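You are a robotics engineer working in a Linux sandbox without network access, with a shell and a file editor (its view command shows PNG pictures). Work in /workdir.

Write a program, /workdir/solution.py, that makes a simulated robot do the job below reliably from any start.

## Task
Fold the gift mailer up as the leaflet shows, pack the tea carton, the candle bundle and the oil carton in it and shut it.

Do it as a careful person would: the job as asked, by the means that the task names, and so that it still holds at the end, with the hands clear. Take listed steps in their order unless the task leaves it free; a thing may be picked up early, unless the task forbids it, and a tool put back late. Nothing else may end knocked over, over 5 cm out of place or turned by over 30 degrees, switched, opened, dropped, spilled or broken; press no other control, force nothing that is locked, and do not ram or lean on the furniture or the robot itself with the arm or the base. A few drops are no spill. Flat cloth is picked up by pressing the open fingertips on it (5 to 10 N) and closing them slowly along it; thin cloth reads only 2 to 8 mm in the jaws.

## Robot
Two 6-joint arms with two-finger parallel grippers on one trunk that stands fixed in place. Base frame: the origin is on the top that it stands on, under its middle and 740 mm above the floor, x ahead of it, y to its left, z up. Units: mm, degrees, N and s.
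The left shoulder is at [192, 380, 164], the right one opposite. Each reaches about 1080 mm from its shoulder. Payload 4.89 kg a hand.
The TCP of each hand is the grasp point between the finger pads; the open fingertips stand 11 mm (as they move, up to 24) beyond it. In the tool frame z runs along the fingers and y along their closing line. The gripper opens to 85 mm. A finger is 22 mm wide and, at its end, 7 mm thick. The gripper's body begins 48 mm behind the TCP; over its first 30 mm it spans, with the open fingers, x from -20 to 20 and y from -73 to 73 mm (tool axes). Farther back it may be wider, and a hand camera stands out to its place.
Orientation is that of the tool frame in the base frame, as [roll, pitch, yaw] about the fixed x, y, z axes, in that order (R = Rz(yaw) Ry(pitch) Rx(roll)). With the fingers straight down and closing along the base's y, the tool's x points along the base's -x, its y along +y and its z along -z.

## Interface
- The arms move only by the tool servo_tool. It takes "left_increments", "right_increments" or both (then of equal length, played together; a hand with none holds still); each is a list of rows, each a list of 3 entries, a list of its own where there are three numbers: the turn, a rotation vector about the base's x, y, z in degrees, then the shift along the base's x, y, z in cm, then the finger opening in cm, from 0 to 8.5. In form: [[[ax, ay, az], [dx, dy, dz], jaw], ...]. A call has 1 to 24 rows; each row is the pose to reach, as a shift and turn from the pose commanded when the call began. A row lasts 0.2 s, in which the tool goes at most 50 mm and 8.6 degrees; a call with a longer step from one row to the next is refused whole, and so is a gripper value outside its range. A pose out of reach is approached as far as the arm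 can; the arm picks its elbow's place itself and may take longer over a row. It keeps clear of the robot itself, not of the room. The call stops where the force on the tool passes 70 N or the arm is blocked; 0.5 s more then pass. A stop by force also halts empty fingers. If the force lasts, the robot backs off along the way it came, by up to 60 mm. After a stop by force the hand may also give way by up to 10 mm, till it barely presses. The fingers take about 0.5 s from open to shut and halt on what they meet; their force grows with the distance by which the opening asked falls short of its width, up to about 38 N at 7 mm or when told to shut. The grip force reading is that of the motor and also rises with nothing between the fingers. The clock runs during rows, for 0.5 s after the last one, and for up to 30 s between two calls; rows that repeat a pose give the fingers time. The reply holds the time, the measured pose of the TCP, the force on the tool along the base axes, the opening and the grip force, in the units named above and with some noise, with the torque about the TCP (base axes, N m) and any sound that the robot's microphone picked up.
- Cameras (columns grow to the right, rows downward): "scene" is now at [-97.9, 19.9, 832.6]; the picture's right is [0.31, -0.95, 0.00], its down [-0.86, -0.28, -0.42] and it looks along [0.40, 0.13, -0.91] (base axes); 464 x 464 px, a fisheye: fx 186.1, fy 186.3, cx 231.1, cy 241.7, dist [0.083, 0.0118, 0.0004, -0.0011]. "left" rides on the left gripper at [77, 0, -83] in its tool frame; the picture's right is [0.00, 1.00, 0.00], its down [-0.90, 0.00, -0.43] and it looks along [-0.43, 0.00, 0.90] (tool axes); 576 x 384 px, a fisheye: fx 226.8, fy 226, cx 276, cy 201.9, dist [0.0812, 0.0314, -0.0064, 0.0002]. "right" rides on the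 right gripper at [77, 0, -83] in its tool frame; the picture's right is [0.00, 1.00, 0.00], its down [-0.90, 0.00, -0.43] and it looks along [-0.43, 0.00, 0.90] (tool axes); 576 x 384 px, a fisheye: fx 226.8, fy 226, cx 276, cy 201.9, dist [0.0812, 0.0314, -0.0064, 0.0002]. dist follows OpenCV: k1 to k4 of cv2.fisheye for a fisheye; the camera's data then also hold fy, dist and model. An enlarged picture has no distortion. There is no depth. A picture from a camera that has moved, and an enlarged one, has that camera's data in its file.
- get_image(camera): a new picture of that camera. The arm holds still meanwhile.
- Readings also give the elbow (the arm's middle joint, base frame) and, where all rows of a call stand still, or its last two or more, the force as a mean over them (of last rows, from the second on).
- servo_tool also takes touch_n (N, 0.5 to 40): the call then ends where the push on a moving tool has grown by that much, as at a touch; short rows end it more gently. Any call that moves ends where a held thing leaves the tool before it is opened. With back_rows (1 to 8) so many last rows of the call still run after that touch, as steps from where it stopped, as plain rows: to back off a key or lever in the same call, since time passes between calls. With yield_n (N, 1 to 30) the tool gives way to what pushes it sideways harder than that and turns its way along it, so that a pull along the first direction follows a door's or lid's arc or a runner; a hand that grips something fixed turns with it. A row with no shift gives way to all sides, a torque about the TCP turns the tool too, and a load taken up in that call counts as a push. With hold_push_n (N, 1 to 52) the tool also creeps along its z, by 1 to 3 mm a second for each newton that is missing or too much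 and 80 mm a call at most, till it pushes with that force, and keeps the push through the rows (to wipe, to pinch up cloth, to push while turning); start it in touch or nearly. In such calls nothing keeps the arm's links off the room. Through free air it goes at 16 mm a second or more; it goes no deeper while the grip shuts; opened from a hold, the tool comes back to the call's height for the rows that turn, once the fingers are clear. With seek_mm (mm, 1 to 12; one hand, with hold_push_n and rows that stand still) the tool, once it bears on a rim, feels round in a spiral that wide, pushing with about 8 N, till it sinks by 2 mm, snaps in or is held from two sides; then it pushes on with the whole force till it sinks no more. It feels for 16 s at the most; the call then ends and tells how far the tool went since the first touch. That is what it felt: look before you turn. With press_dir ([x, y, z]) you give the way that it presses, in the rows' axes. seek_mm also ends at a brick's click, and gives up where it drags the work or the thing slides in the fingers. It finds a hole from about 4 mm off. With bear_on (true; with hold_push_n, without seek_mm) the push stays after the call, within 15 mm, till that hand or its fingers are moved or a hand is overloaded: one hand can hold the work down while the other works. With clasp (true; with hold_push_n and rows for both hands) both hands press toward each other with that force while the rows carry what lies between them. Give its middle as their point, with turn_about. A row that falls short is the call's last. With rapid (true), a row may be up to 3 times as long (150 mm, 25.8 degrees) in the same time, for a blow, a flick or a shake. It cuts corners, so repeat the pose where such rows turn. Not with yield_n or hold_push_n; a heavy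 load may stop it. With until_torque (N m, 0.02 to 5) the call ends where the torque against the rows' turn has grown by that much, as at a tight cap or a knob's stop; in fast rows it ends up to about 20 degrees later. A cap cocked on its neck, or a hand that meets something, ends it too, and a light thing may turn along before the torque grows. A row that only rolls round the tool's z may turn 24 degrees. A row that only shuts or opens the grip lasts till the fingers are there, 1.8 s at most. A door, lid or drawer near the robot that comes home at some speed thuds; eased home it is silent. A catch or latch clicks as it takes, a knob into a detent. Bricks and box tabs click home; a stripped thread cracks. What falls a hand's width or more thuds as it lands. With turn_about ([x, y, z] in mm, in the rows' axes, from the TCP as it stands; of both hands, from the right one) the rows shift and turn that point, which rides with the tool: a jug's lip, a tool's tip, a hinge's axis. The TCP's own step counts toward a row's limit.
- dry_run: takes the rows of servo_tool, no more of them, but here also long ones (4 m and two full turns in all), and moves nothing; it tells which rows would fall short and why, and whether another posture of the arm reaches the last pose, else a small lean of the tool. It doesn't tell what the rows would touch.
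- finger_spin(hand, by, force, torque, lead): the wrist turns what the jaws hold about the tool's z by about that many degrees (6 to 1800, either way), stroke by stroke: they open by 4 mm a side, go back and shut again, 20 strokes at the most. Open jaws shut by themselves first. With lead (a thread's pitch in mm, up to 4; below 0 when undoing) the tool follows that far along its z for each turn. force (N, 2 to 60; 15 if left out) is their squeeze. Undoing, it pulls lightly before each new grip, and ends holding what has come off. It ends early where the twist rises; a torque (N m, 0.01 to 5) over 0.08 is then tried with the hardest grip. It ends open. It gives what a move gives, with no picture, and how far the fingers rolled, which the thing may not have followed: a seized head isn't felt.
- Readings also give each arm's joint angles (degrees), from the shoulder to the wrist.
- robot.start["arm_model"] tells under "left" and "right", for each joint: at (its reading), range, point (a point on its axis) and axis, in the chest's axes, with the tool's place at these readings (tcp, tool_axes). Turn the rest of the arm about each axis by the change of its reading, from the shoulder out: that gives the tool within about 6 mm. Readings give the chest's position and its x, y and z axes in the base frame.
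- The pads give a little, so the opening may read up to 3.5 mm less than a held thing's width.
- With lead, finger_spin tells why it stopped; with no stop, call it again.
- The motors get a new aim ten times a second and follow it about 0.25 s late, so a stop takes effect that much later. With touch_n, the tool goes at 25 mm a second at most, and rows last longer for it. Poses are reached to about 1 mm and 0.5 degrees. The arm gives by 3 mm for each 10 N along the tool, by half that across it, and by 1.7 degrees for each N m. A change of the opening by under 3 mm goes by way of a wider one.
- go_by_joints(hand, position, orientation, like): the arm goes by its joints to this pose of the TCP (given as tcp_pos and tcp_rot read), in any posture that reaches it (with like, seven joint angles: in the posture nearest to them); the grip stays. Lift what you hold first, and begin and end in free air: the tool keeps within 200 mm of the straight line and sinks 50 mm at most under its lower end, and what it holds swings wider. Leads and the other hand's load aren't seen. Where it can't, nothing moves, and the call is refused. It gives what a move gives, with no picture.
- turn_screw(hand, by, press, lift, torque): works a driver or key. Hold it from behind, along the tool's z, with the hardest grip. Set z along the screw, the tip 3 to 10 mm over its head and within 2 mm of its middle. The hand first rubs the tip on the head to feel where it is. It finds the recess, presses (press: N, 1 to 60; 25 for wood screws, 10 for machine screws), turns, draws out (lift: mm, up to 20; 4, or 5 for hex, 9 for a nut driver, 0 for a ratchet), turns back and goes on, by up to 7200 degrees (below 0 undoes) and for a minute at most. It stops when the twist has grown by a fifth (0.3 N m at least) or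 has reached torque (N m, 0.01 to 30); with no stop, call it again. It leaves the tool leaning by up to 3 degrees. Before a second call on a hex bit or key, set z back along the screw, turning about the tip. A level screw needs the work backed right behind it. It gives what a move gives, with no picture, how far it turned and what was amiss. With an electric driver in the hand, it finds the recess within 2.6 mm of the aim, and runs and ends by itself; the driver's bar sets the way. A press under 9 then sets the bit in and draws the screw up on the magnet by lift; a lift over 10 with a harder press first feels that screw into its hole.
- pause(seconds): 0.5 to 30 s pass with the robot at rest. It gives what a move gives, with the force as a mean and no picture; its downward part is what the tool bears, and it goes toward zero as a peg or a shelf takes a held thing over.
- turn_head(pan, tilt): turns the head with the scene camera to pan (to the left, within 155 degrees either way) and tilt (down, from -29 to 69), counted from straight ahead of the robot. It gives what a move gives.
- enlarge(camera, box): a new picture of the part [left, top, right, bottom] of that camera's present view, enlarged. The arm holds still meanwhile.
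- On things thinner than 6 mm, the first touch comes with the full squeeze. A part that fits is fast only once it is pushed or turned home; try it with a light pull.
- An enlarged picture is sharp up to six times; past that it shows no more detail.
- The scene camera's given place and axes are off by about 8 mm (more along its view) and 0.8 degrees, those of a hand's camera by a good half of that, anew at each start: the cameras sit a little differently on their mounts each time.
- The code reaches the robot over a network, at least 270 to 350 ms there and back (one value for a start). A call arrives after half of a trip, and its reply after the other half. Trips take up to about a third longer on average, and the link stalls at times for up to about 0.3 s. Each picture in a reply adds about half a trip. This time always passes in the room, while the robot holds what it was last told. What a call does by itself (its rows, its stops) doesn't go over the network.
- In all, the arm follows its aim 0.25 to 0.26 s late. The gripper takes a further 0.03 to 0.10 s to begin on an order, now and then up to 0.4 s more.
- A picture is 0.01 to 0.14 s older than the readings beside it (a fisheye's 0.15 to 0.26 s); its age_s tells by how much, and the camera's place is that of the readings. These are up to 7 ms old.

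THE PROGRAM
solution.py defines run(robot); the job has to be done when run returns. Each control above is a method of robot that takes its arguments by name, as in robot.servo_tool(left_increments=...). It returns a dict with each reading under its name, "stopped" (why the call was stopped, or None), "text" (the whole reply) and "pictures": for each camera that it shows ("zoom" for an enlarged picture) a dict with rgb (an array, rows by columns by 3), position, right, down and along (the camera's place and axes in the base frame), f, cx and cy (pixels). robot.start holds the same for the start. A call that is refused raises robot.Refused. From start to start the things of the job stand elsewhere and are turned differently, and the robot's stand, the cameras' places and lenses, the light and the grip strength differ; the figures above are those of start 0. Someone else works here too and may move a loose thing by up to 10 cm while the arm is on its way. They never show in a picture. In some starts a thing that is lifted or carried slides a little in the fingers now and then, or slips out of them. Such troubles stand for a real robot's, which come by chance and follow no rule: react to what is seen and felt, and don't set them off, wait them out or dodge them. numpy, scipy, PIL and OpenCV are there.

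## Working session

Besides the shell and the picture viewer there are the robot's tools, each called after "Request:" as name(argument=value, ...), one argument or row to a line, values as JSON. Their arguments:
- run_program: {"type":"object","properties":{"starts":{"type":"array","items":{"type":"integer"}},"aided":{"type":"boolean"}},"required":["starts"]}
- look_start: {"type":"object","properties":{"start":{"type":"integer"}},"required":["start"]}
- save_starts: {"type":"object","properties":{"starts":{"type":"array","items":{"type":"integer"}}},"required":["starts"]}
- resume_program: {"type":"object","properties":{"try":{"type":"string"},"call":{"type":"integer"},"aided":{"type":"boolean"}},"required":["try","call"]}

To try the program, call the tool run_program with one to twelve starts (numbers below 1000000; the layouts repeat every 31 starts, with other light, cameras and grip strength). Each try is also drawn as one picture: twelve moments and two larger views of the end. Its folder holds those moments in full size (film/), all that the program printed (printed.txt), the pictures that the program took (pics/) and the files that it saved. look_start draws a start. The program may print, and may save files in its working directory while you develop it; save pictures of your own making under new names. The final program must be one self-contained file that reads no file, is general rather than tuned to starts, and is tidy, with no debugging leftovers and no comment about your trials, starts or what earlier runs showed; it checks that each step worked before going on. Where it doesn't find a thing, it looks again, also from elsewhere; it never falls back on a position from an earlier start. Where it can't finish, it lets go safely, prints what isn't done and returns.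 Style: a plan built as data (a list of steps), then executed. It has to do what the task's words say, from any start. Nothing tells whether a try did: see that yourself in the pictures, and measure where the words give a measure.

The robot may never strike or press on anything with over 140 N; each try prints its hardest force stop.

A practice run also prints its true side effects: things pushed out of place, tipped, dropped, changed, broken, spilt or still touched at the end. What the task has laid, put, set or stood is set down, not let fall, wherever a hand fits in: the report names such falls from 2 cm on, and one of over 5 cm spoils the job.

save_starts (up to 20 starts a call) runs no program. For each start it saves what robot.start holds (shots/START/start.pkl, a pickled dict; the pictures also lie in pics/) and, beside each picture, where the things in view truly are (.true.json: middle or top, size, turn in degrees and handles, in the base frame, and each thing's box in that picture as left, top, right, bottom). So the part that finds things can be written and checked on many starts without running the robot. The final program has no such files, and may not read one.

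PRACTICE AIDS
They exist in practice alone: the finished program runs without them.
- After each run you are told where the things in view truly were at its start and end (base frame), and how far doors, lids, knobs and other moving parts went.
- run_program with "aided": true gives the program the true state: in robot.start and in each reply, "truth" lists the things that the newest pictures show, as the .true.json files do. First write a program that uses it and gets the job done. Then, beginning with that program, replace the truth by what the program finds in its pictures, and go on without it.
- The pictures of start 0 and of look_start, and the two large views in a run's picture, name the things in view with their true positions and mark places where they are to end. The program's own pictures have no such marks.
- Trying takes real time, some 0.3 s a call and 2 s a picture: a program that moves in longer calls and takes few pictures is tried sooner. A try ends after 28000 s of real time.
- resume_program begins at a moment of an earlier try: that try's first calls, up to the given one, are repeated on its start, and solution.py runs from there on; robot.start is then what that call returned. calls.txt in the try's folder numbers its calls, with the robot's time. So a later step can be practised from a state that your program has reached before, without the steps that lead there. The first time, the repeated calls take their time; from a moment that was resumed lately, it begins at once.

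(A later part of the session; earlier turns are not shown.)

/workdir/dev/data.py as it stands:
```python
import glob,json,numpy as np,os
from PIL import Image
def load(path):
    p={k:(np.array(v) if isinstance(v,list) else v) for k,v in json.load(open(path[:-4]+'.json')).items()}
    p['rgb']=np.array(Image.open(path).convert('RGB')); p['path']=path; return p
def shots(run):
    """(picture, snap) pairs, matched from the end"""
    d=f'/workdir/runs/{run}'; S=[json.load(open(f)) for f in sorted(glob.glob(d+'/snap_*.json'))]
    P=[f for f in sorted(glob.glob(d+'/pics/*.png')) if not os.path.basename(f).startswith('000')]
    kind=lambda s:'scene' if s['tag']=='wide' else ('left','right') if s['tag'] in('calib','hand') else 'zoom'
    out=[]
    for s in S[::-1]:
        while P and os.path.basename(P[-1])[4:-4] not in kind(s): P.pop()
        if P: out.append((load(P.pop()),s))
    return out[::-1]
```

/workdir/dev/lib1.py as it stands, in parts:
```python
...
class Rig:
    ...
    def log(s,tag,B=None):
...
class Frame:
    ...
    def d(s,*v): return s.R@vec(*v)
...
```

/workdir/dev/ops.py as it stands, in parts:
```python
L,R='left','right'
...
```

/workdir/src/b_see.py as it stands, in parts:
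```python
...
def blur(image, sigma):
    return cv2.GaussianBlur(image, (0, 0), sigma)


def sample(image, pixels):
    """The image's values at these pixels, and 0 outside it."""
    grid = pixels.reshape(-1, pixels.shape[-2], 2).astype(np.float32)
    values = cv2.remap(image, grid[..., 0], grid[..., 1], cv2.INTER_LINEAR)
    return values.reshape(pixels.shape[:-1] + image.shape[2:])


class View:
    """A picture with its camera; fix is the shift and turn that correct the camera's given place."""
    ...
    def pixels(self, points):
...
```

View /tmp/s2.png

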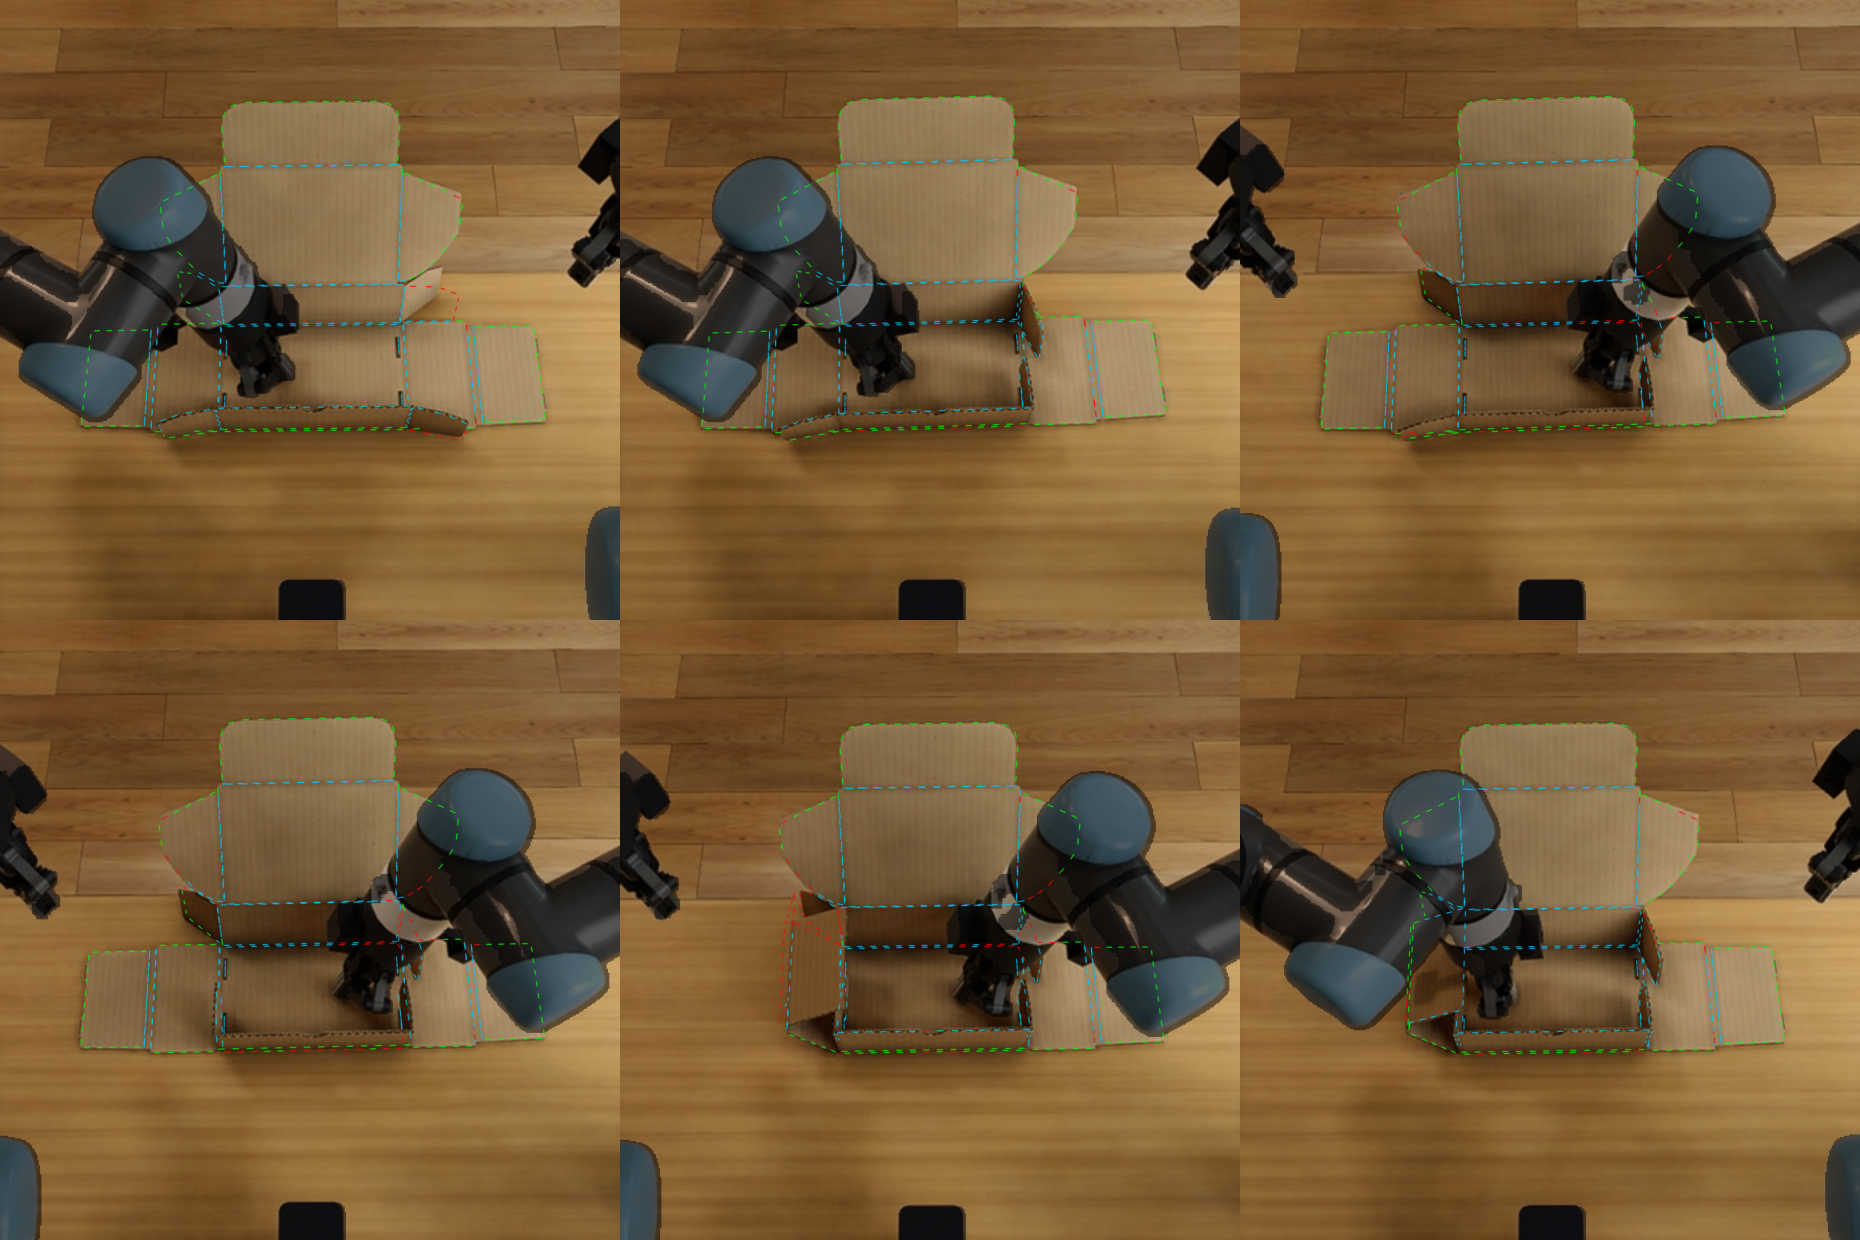

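View /tmp/s5.png

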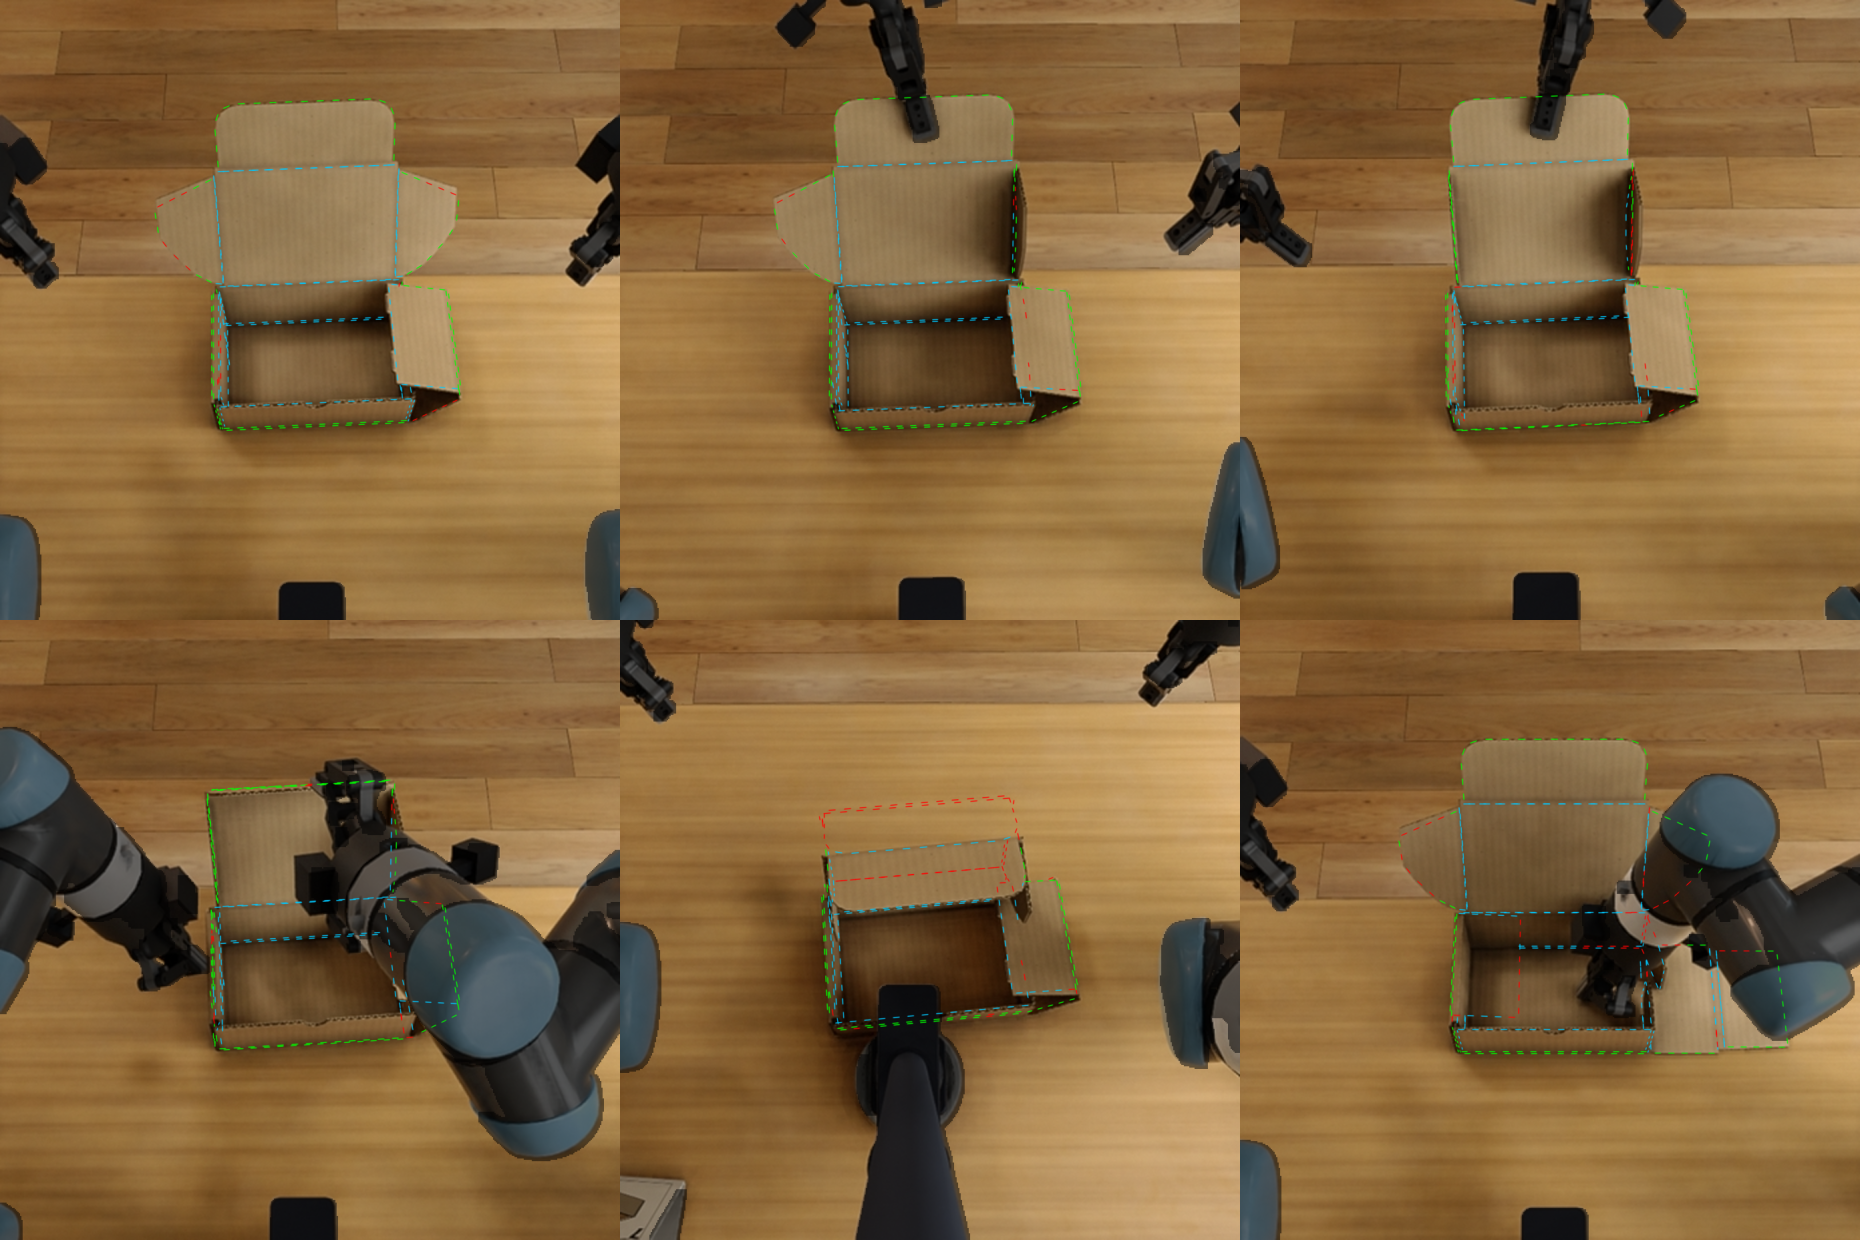

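```bash
cd /workdir; ls runs | grep -E '^05[39]|^060' | tr '\n' ' '; cat > /tmp/t3.py <<'E'
import sys,time; sys.path.insert(0,'/workdir/dev')
from vt import *
import pickle
ims=[]
for n in (6,22,24,0,16,30):
    p=pickle.load(open(f'shots/{n}/start.pkl','rb'))['pictures']['scene']; v=View(p)
    xs,ys=np.arange(800,-400,-3.),np.arange(900,-900,-3.)
    G=np.stack(np.meshgrid(xs,ys,[0.],indexing='ij'),-1)[:,:,0]
    ims.append(sample(v.rgb,v.pixels(G)).astype(np.uint8))
Image.fromarray(np.vstack([np.hstack(ims[:3]),np.hstack(ims[3:])])).save('/tmp/s.png')
E
python3 /tmp/t3.py; python3 -c "
import json
for n in (22,0):
  for t in json.load(open(f'shots/{n}/pics/000_scene.true.json'))['things']:
    if 'now' not in t: print({k:t[k] for k in t if k!='box'})"
```

```text
053_start16 053_start22 053_start29 053_start9 059_start22 059_start29 059_start4 059_start6 060_start22 060_start5 {'name': 'gift mailer', 'centre': [36.0, -175.0, 2.0], 'size': [196.0, 123.0, 3.0], 'yaw': -80.0, 'tilt': 0, 'foot_top_z': [0.0, 3.0]}
{'name': 'tea carton', 'centre': [418.0, -441.0, 18.0], 'size': [104.0, 52.0, 19.0], 'yaw': -87.0, 'tilt': 0, 'foot_top_z': [8.0, 27.0]}
{'name': 'gift mailer inside', 'top': [40.0, -174.0, 3.0], 'size': [152.0, 96.0], 'yaw': -80.0}
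{'name': 'candle bundle', 'centre': [258.0, -443.0, 18.0], 'size': [110.0, 40.0, 21.0], 'yaw': -92.0, 'tilt': 0, 'foot_top_z': [8.0, 29.0]}
{'name': 'oil carton', 'centre': [338.0, -442.0, 20.0], 'size': [78.0, 27.0, 24.0], 'yaw': -87.0, 'tilt': 0, 'foot_top_z': [8.0, 32.0]}
{'name': 'mailer leaflet', 'centre': [500.0, -85.0, 133.0], 'size': [420.0, 193.0, 265.0], 'yaw': -88.0, 'tilt': 0, 'foot_top_z': [0.0, 265.0]}
{'name': 'gift mailer', 'centre': [206.0, 221.0, 2.0], 'size': [196.0, 123.0, 3.0], 'yaw': 106.0, 'tilt': 0, 'foot_top_z': [0.0, 3.0]}
{'name': 'tea carton', 'centre': [333.0, 618.0, 18.0], 'size': [104.0, 52.0, 19.0], 'yaw': -91.0, 'tilt': 0, 'foot_top_z': [8.0, 27.0]}
{'name': 'gift mailer inside', 'top': [202.0, 220.0, 3.0], 'size': [152.0, 96.0], 'yaw': 106.0}
{'name': 'candle bundle', 'centre': [173.0, 625.0, 18.0], 'size': [110.0, 40.0, 21.0], 'yaw': -96.0, 'tilt': 0, 'foot_top_z': [8.0, 29.0]}
{'name': 'oil carton', 'centre': [253.0, 622.0, 20.0], 'size': [78.0, 27.0, 24.0], 'yaw': -91.0, 'tilt': 0, 'foot_top_z': [8.0, 32.0]}
{'name': 'order board', 'centre': [248.0, 622.0, 4.0], 'size': [160.0, 260.0, 8.0], 'yaw': -93.0, 'tilt': 0, 'foot_top_z': [0.0, 8.0]}
```

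View /tmp/s.png

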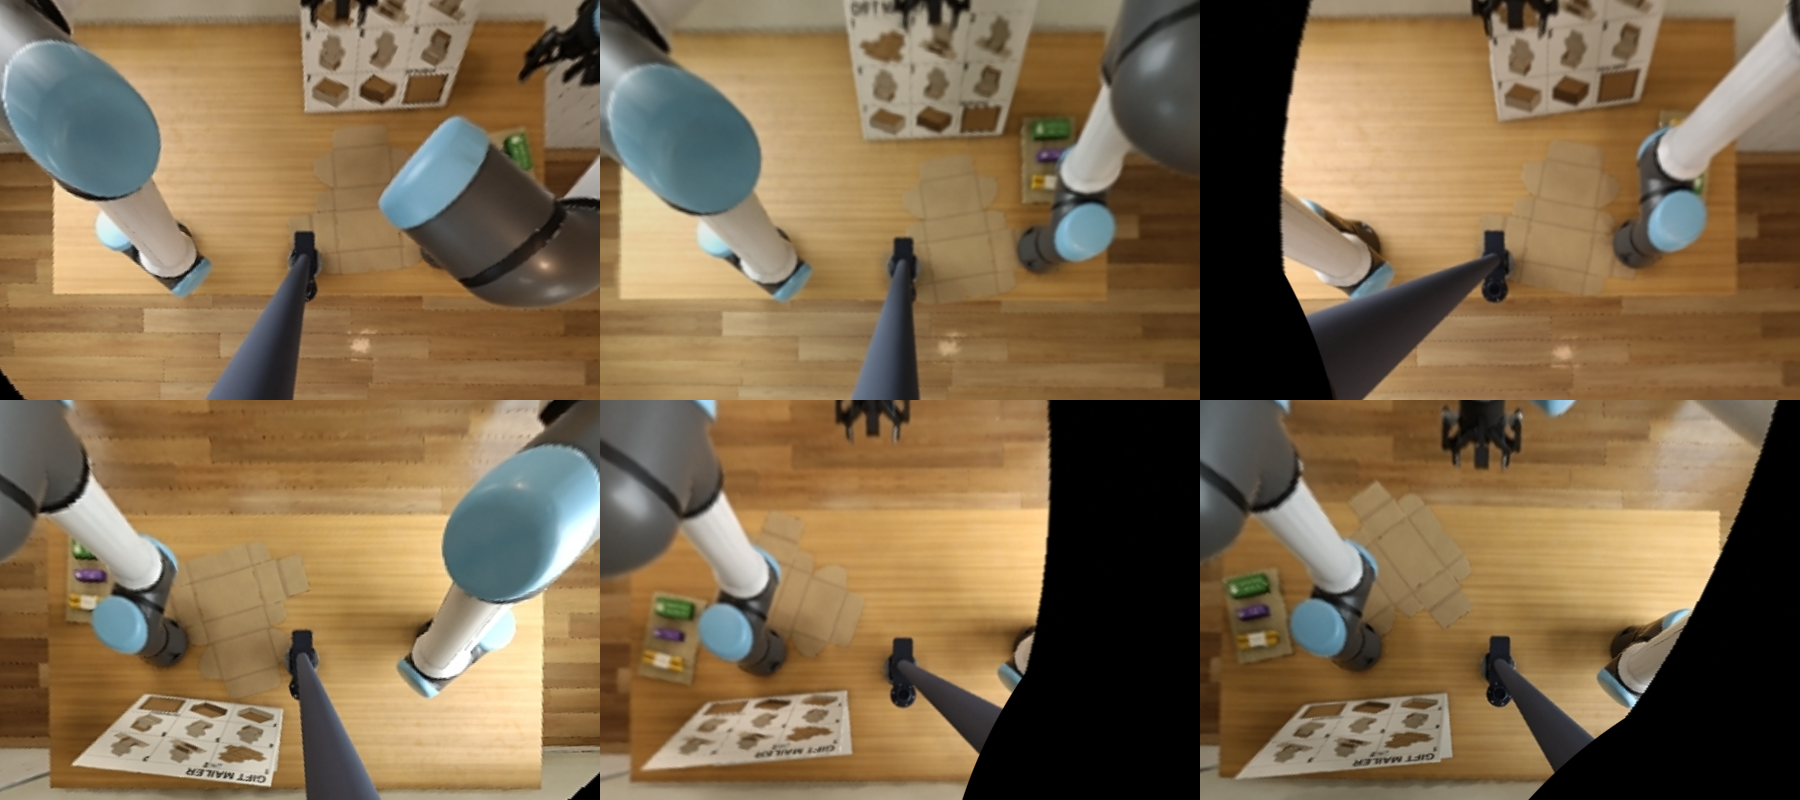

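```bash
cd /workdir; cat runs/*/printed.txt | grep -E '^(STOP|SHORT)' | sed -E 's/[-0-9.]+/N/g' | cut -c1-190 | sort | uniq -c | sort -rn | head -20; grep -h -i "click" runs/063_start5/printed.txt | head -3 | cut -c1-200; sed -n 40,96p dev/kin.py; cat p.sh
```

```text
     73 SHORT right hand out of reach, approached as far as the arm can row N (row N: the arm would meet the robot's body; short by N mm and N degrees)
     26 SHORT left hand out of reach, approached as far as the arm can row N (row N: the arm would meet the robot's body; short by N mm and N degrees)
     17 SHORT right hand out of reach, approached as far as the arm can row N (row N: joint N at its end (N is at the shoulder); short by N mm and N degrees)
     15 STOP stopped in row N (left hand): the force on the tool passed its limit at N N (the readings are from after the stop); the commanded pose is now the mea
      9 SHORT left hand out of reach, approached as far as the arm can row N (row N: joint N at its end (N is at the shoulder); short by N mm and N degrees)
      7 STOP stopped in row N (left hand): the held thing left the tool; the commanded pose is now the measured one
      6 STOP stopped in row N (right hand): the force on the tool changed by as much as was asked; the commanded pose now lies on the row's line, as far along as the tool got
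      6 STOP stopped in row N (left hand): the force on the tool passed its limit at N N (the readings are from after the stop); the commanded pose is now the me
      6 SHORT left hand out of reach, approached as far as the arm can row N (row N: the arm would meet the other arm; short by N mm and N degrees)
      5 STOP stopped in row N (right hand): the held thing left the tool; the commanded pose is now the measured one
      5 STOP stopped in row N (right hand): the force on the tool passed its limit at N N (the readings are from after the stop); the commanded pose is now the me
      4 STOP stopped in row N (right hand): the arm was blocked (arm near the robot's body); the commanded pose is now the measured one
      4 SHORT right hand out of reach, approached as far as the arm can row N (row N: the arm would meet the other arm; short by N mm and N degrees)
      3 STOP stopped in row N (left hand): the force on the tool changed by as much as was asked; the commanded pose now lies on the row's line, as far along as th
      3 STOP stopped in row N (left hand): the force on the tool changed by as much as was asked; the commanded pose now lies on the row's line, as far along as t
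      2 STOP stopped in row N (right hand): the held thing left the tool; the commanded pose is now the
      2 STOP stopped in row N (right hand): the force on the tool passed its limit at N N (the readings are from after the stop); the commanded pose is now the m
      2 STOP stopped in row N (right hand): the force on the tool changed by as much as was asked; the commanded pose now lies on the row's line, as far along as t
      2 STOP stopped in row N (right hand): the force on the tool changed by as much as was asked; the commanded pose now lies on the row's line, as far along as 
      2 STOP stopped in row N (left hand): the arm was blocked (upper arm on something outside); the commanded pose is now the measured one
[24] press20 t=502.5 L:-95.8,20.3,23.4 F(-4.4,-1.2,17.3) g10 R:32.0,4.3,5.6 F(2.1,-2.7,40.9) g0 | 319,-1,2 y-90 t0 BW=90 FW=86 LBE=90 LFE=90 LIW=100 LLWG=1 LOW=90 LWT=80 RBE=73 RFE=92 <<click>>
click, click
[50] press20 t=566.2 L:-44.8,2.1,3.6 F(-2.0,-3.0,39.9) g0 R:95.7,22.9,13.3 F(4.6,2.0,8.3) g9 | 319,-2,2 y-91 t0 BW=85 LBE=90 LFE=90 LIW=99 LOW=90 LWT=80 RBE=90 RFE=90 RIW=97 ROW=90 RWT=83 <<click>>
        s.start=s.read()
    def read(s):
        r=dict(clock=round(s.t,1),stopped=None,text='',truth=s.truth,pictures={'zoom':None,'scene':None,'left':None,'right':None})
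        for h in s.A:
            p,R,_,_=s.A[h].fk(s.q[h]); r[h+'_tcp_pos']=p; r[h+'_tcp_rot']=Rot.from_matrix(R).as_euler('xyz',degrees=True)
            r[h+'_wrist_force']=np.zeros(3); r[h+'_torque']=np.zeros(3); r[h+'_finger_gap']=s.g[h]; r[h+'_gripper_force']=0; r[h+'_joint angles']=np.insert(s.q[h],2,0)
        return r
    def servo_tool(s,**k):
        rows={h:k[h+'_increments'] for h in s.A if h+'_increments' in k}; s.n+=1
        base={h:s.A[h].fk(s.q[h])[:2] for h in rows}; bad={}
        def note(k,v):
            if k not in bad or v<bad[k]: bad[k]=v
        for i in range(len(next(iter(rows.values())))):
            if 'touch_n' in k and i>len(next(iter(rows.values())))*0.55: break
            for h,rw in rows.items():
                a,d,g=rw[i]; q,e=s.A[h].ik(base[h][0]+10*np.array(d),Rot.from_rotvec(a,degrees=True).as_matrix()@base[h][1],s.q[h])
                if e>1: note(h+' unreachable',-e)
                if np.abs(q-s.q[h]).max()>25: note(h+' fast joint',-np.abs(q-s.q[h]).max())
                m=np.minimum(q-s.A[h].rng[:,0],s.A[h].rng[:,1]-q)
                if q[2]>154: note(h+' elbow',159-q[2])
                if m.min()<4: note(f'{h} joint{m.argmin()}',m.min())
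                if min(abs(q[4]),180-abs(q[4]))<12: note(h+' wrist singular',abs(q[4]))
                s.q[h]=q; s.g[h]=g*10
            C={h:s.A[h].caps(s.q[h]) for h in s.A}
            for a,ca in C['left'].items():
                for b,cb in C['right'].items():
                    d=segd(ca[0],ca[1],cb[0],cb[1])-ca[2]-cb[2]
                    if d<(15 if a in('palm','cam','fin','w3') and b in('palm','cam','fin','w3') else 40): note(f'L.{a}-R.{b}',d)
            for h in rows:
                for a,ca in C[h].items():
                    for mm in MAST:
                        d=segd(ca[0],ca[1],mm[0],mm[1])-ca[2]-mm[2]
                        if d<25: note(f'{h}.{a}-mast',d)
                    d=min(ca[0][2],ca[1][2])-ca[2]
                    if d<5 and a!='fin': note(f'{h}.{a}-table',d)
                    if s.flip:
                        P=ca[0]+(ca[1]-ca[0])*np.linspace(0,1,6)[:,None]
                        for y0,y1,x0 in ((-295,125,400),(-430,-15,425)):
                            t=np.clip(((P[:,0]-x0)*0.58+P[:,2]*0.81),0,326); Q=np.c_[x0+t*0.58,np.clip(P[:,1],y0,y1),t*0.81]
                            d=np.linalg.norm(P-Q,axis=1).min()-ca[2]
                            if d<20: note(f'{h}.{a}-leaflet',d)
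                        if P[:,0].max()+ca[2]>700: note(f'{h}.{a}-frontwall',720-P[:,0].max()-ca[2])
                    elif min(ca[0][0],ca[1][0])-ca[2]<-260: note(f'{h}.{a}-wall',min(ca[0][0],ca[1][0])-ca[2])
                    if a in('w2','w3','palm','cam','fin'):
                        for b in('sh','up'):
                            cb=C[h][b]; d=segd(ca[0],ca[1],cb[0],cb[1])-ca[2]-cb[2]
                            if d<20: note(f'{h}.{a}-own {b}',d)
            s.t+=0.2
        s.t+=0.9
        if Mock.quiet: bad={k:v for k,v in bad.items() if v<(2 if 'elbow' in k or 'joint' in k else Mock.quiet)}
        if bad and Mock.quiet: print(f'   !! {s.n}:',', '.join(f'{k} {v:.0f}' for k,v in sorted(bad.items(),key=lambda x:x[1])[:3]))
        elif bad: print(f'   !! call {s.n}:',', '.join(f'{k} {v:.0f}' for k,v in bad.items()),{h:np.round(s.q[h]).tolist() for h in rows})
        return dict(s.read(),stopped='touch' if 'touch_n' in k else None)
    def get_image(s,**k): return s.read()
    def enlarge(s,**k): return s.read()
    def turn_head(s,**k): return s.read()
    def pause(s,**k): s.t+=k['seconds']; return s.read()
#!/bin/bash
d=${1:-$(ls -d /workdir/runs/* | sort -t/ -k4 -n | tail -1)}
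cat $d/printed.txt
```

```bash
cd /workdir; cat > /tmp/t3.py <<'E'
import sys,time; sys.path.insert(0,'/workdir/dev')
from vt import *
rows=[]
for r in ('066_start5','066_start9','066_start13'):
    D=[d for d in shots(r) if d[1]['tag']=='hand']; row=[]
    for p,s in D[:2]:
        v=View(p); c=[t['centre'] for t in s['truth'] if t['name']=='oil carton'][0]
        xs,ys=np.arange(200,-200,-1.)+c[0],np.arange(150,-150,-1.)+c[1]
        G=np.stack(np.meshgrid(xs,ys,[20.],indexing='ij'),-1)[:,:,0]
        a=sample(v.rgb,v.pixels(G)); L=np.log(blur(a,1)+8)
        row+=[a.astype(np.uint8),cv2.applyColorMap(np.clip((L[...,2]-L[...,0]+2)*100,0,255).astype(np.uint8),cv2.COLORMAP_TURBO)[...,::-1],cv2.applyColorMap(np.clip((L[...,1]-L[...,0]+0.7)*200,0,255).astype(np.uint8),cv2.COLORMAP_TURBO)[...,::-1]]
    rows.append(np.hstack(row))
Image.fromarray(np.vstack(rows)).save('/tmp/s.png')
E
python3 /tmp/t3.py
```

```text
(no output)
```

View /tmp/s.png

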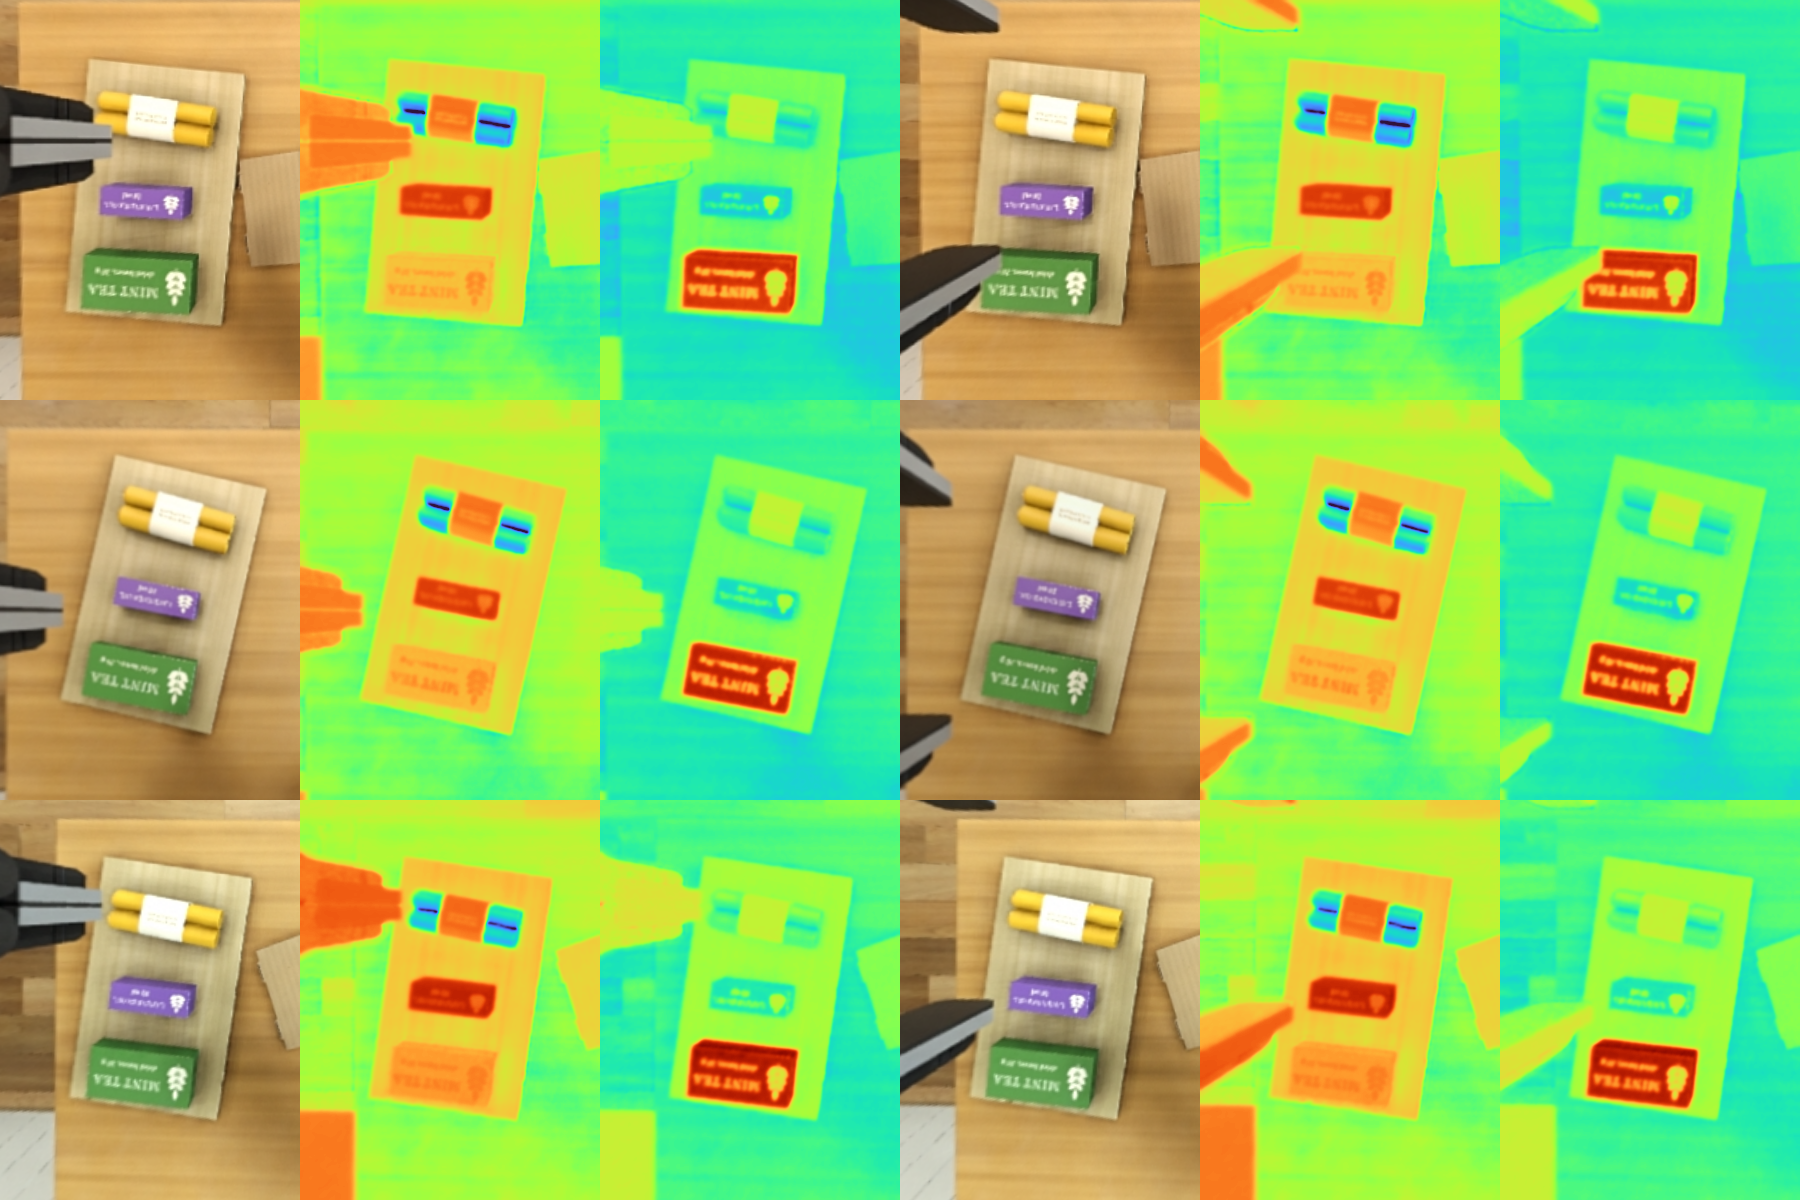

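```bash
cd /workdir; grep -h -E "\] (arc|in|lifted|let go|under|off) " runs/060_start5/printed.txt | cut -c1-20,100-230 | head -24
python3 - <<'E'
import json,numpy as np
D=[]
for n in range(31):
    T={t['name']:t for c in ('scene','left','right') for t in json.load(open(f'shots/{n}/pics/000_{c}.true.json'))['things']}
    for k in ('tea carton','candle bundle','oil carton'):
        if k in T:
            c=T[k]['centre']; d=np.array([c[0]-60,abs(c[1])-420]); D.append((round(np.hypot(*d)),n,k[:3],c[:2],T[k]['yaw'],round(np.degrees(np.arctan2(d[1],d[0])))))
D.sort(); print(D[:14]); print(D[-3:], len(D)); print(min(d[4] for d in D),max(d[4] for d in D))
E
```

```text
[68] lifted t=175.3 ,243,2 y42 t0 FW=16
[69] let go t=176.9 270,243,2 y42 t0 FW=16
[70] under t=180.4 L0,243,2 y42 t0 FW=24
[76] off t=197.4 L:544,2 y42 t0 FW=85 LFE=-10 RFE=-10
[96] lifted t=251.9  291,-18,2 y0 t0 FW=78 LFE=-10 RFE=-10 TF=15
[97] let go t=253.5 91,-18,2 y0 t0 FW=78 LFE=-10 RFE=-10 TF=15
[98] under t=257.9 L1,-18,2 y0 t0 BW=1 FW=78 LFE=-10 L=6 RFE=-10 TF=35
[99] arc t=262.4 L:318,2 y0 t0 BW=84 FW=78 LFE=-10 L=15 RFE=-10 TF=24
[101] in t=269.3 L:3-18,2 y0 t0 BW=84 FW=78 LFE=-10 L=5 RFE=-10
[106] off t=288.5 L:2,-18,2 y0 t0 BW=89 FW=77 LBE=-42 LFE=-10 L=-32 RBE=-42 RFE=-10
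[126] off t=352.9 L:-2,2 y-88 t0 BW=82 FW=85 LBE=-41 LFE=-10 RBE=91 RFE=-10 RLWG=-2
[131] off t=375.2 L:,2 y-88 t0 BW=82 FW=80 LBE=-41 LFE=-10 RBE=73 RFE=93 RLWG=-2
[144] off t=411.7 L:2,2 y-89 t0 BW=82 FW=80 LBE=-41 LLWG=-1 RBE=73 RFE=93
[149] off t=433.8 L:2,2 y-89 t0 BW=82 FW=79 LFE=91 LLWG=-1 RBE=73 RFE=93
[156] lifted t=451.29,-2,2 y-89 t0 BW=82 FW=79 LBE=-41 LFE=91 LIW=55 LWT=12 RBE=73 RFE=93
[157] let go t=452.8,-2,2 y-89 t0 BW=82 FW=79 LFE=91 LIW=24 LWT=-1 L=-34 RBE=73 RFE=93
[158] under t=457.3 -2,2 y-89 t0 BW=82 FW=79 LFE=91 LIW=37 LOW=2 LWT=5 L=-34 RBE=73 RFE=93
[191] lifted t=538.30,-2,2 y-89 t0 BW=84 FW=83 LBE=-43 LFE=91 LIW=64 LOW=51 LWT=36 RBE=73 RIW=55 RWT=12
[192] let go t=540.020,-2,2 y-89 t0 BW=84 FW=83 LBE=-43 LFE=91 LIW=64 LOW=51 LWT=36 L=-34 RIW=24 RWT=-1
[193] under t=544.5 ,-2,2 y-89 t0 BW=84 FW=83 LBE=-43 LFE=91 LIW=64 LOW=51 LWT=36 RBE=73 RIW=37 ROW=4 RWT=5
[217] off t=606.3 L:,-1,5 y-89 t2 BW=84 LBE=-42 LIW=64 LLWG=-1 L=-33 RFE=90 RIW=93 RLWG=89 ROW=90 RWT=86 TF=5
[226] off t=636.2 L:8,-3,3 y-89 t1 BW=84 LBE=-42 LFE=90 LIW=64 LLWG=91 LOW=50 LWT=36 L=-33 RLWG=89 RWT=86 TF=6
[(199, 22, 'can', [258.0, -443.0], -92.0, 7), (203, 27, 'tea', [123.0, 613.0], 87.0, 72), (208, 17, 'tea', [173.0, 595.0], -152.0, 57), (214, 24, 'tea', [232.0, -547.0], 86.0, 36), (227, 15, 'oil', [64.0, 647.0], 86.0, 89), (234, 0, 'can', [173.0, 625.0], -96.0, 61), (234, 15, 'can', [143.0, 639.0], 81.0, 69), (234, 27, 'oil', [203.0, 605.0], 87.0, 52), (237, 6, 'can', [292.0, -470.0], -171.0, 12), (247, 15, 'tea', [-16.0, 655.0], 86.0, 108), (249, 20, 'tea', [131.0, 659.0], 79.0, 73), (258, 17, 'oil', [138.0, 666.0], -152.0, 72), (259, 1, 'oil', [91.0, 677.0], -86.0, 83), (260, 1, 'can', [11.0, 675.0], -91.0, 101)]
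[(419, 19, 'can', [326.0, 744.0], 88.0, 51), (443, 7, 'tea', [337.0, 766.0], -86.0, 51), (450, 23, 'tea', [354.0, 761.0], -85.0, 49)] 93
-171.0 100.0
```

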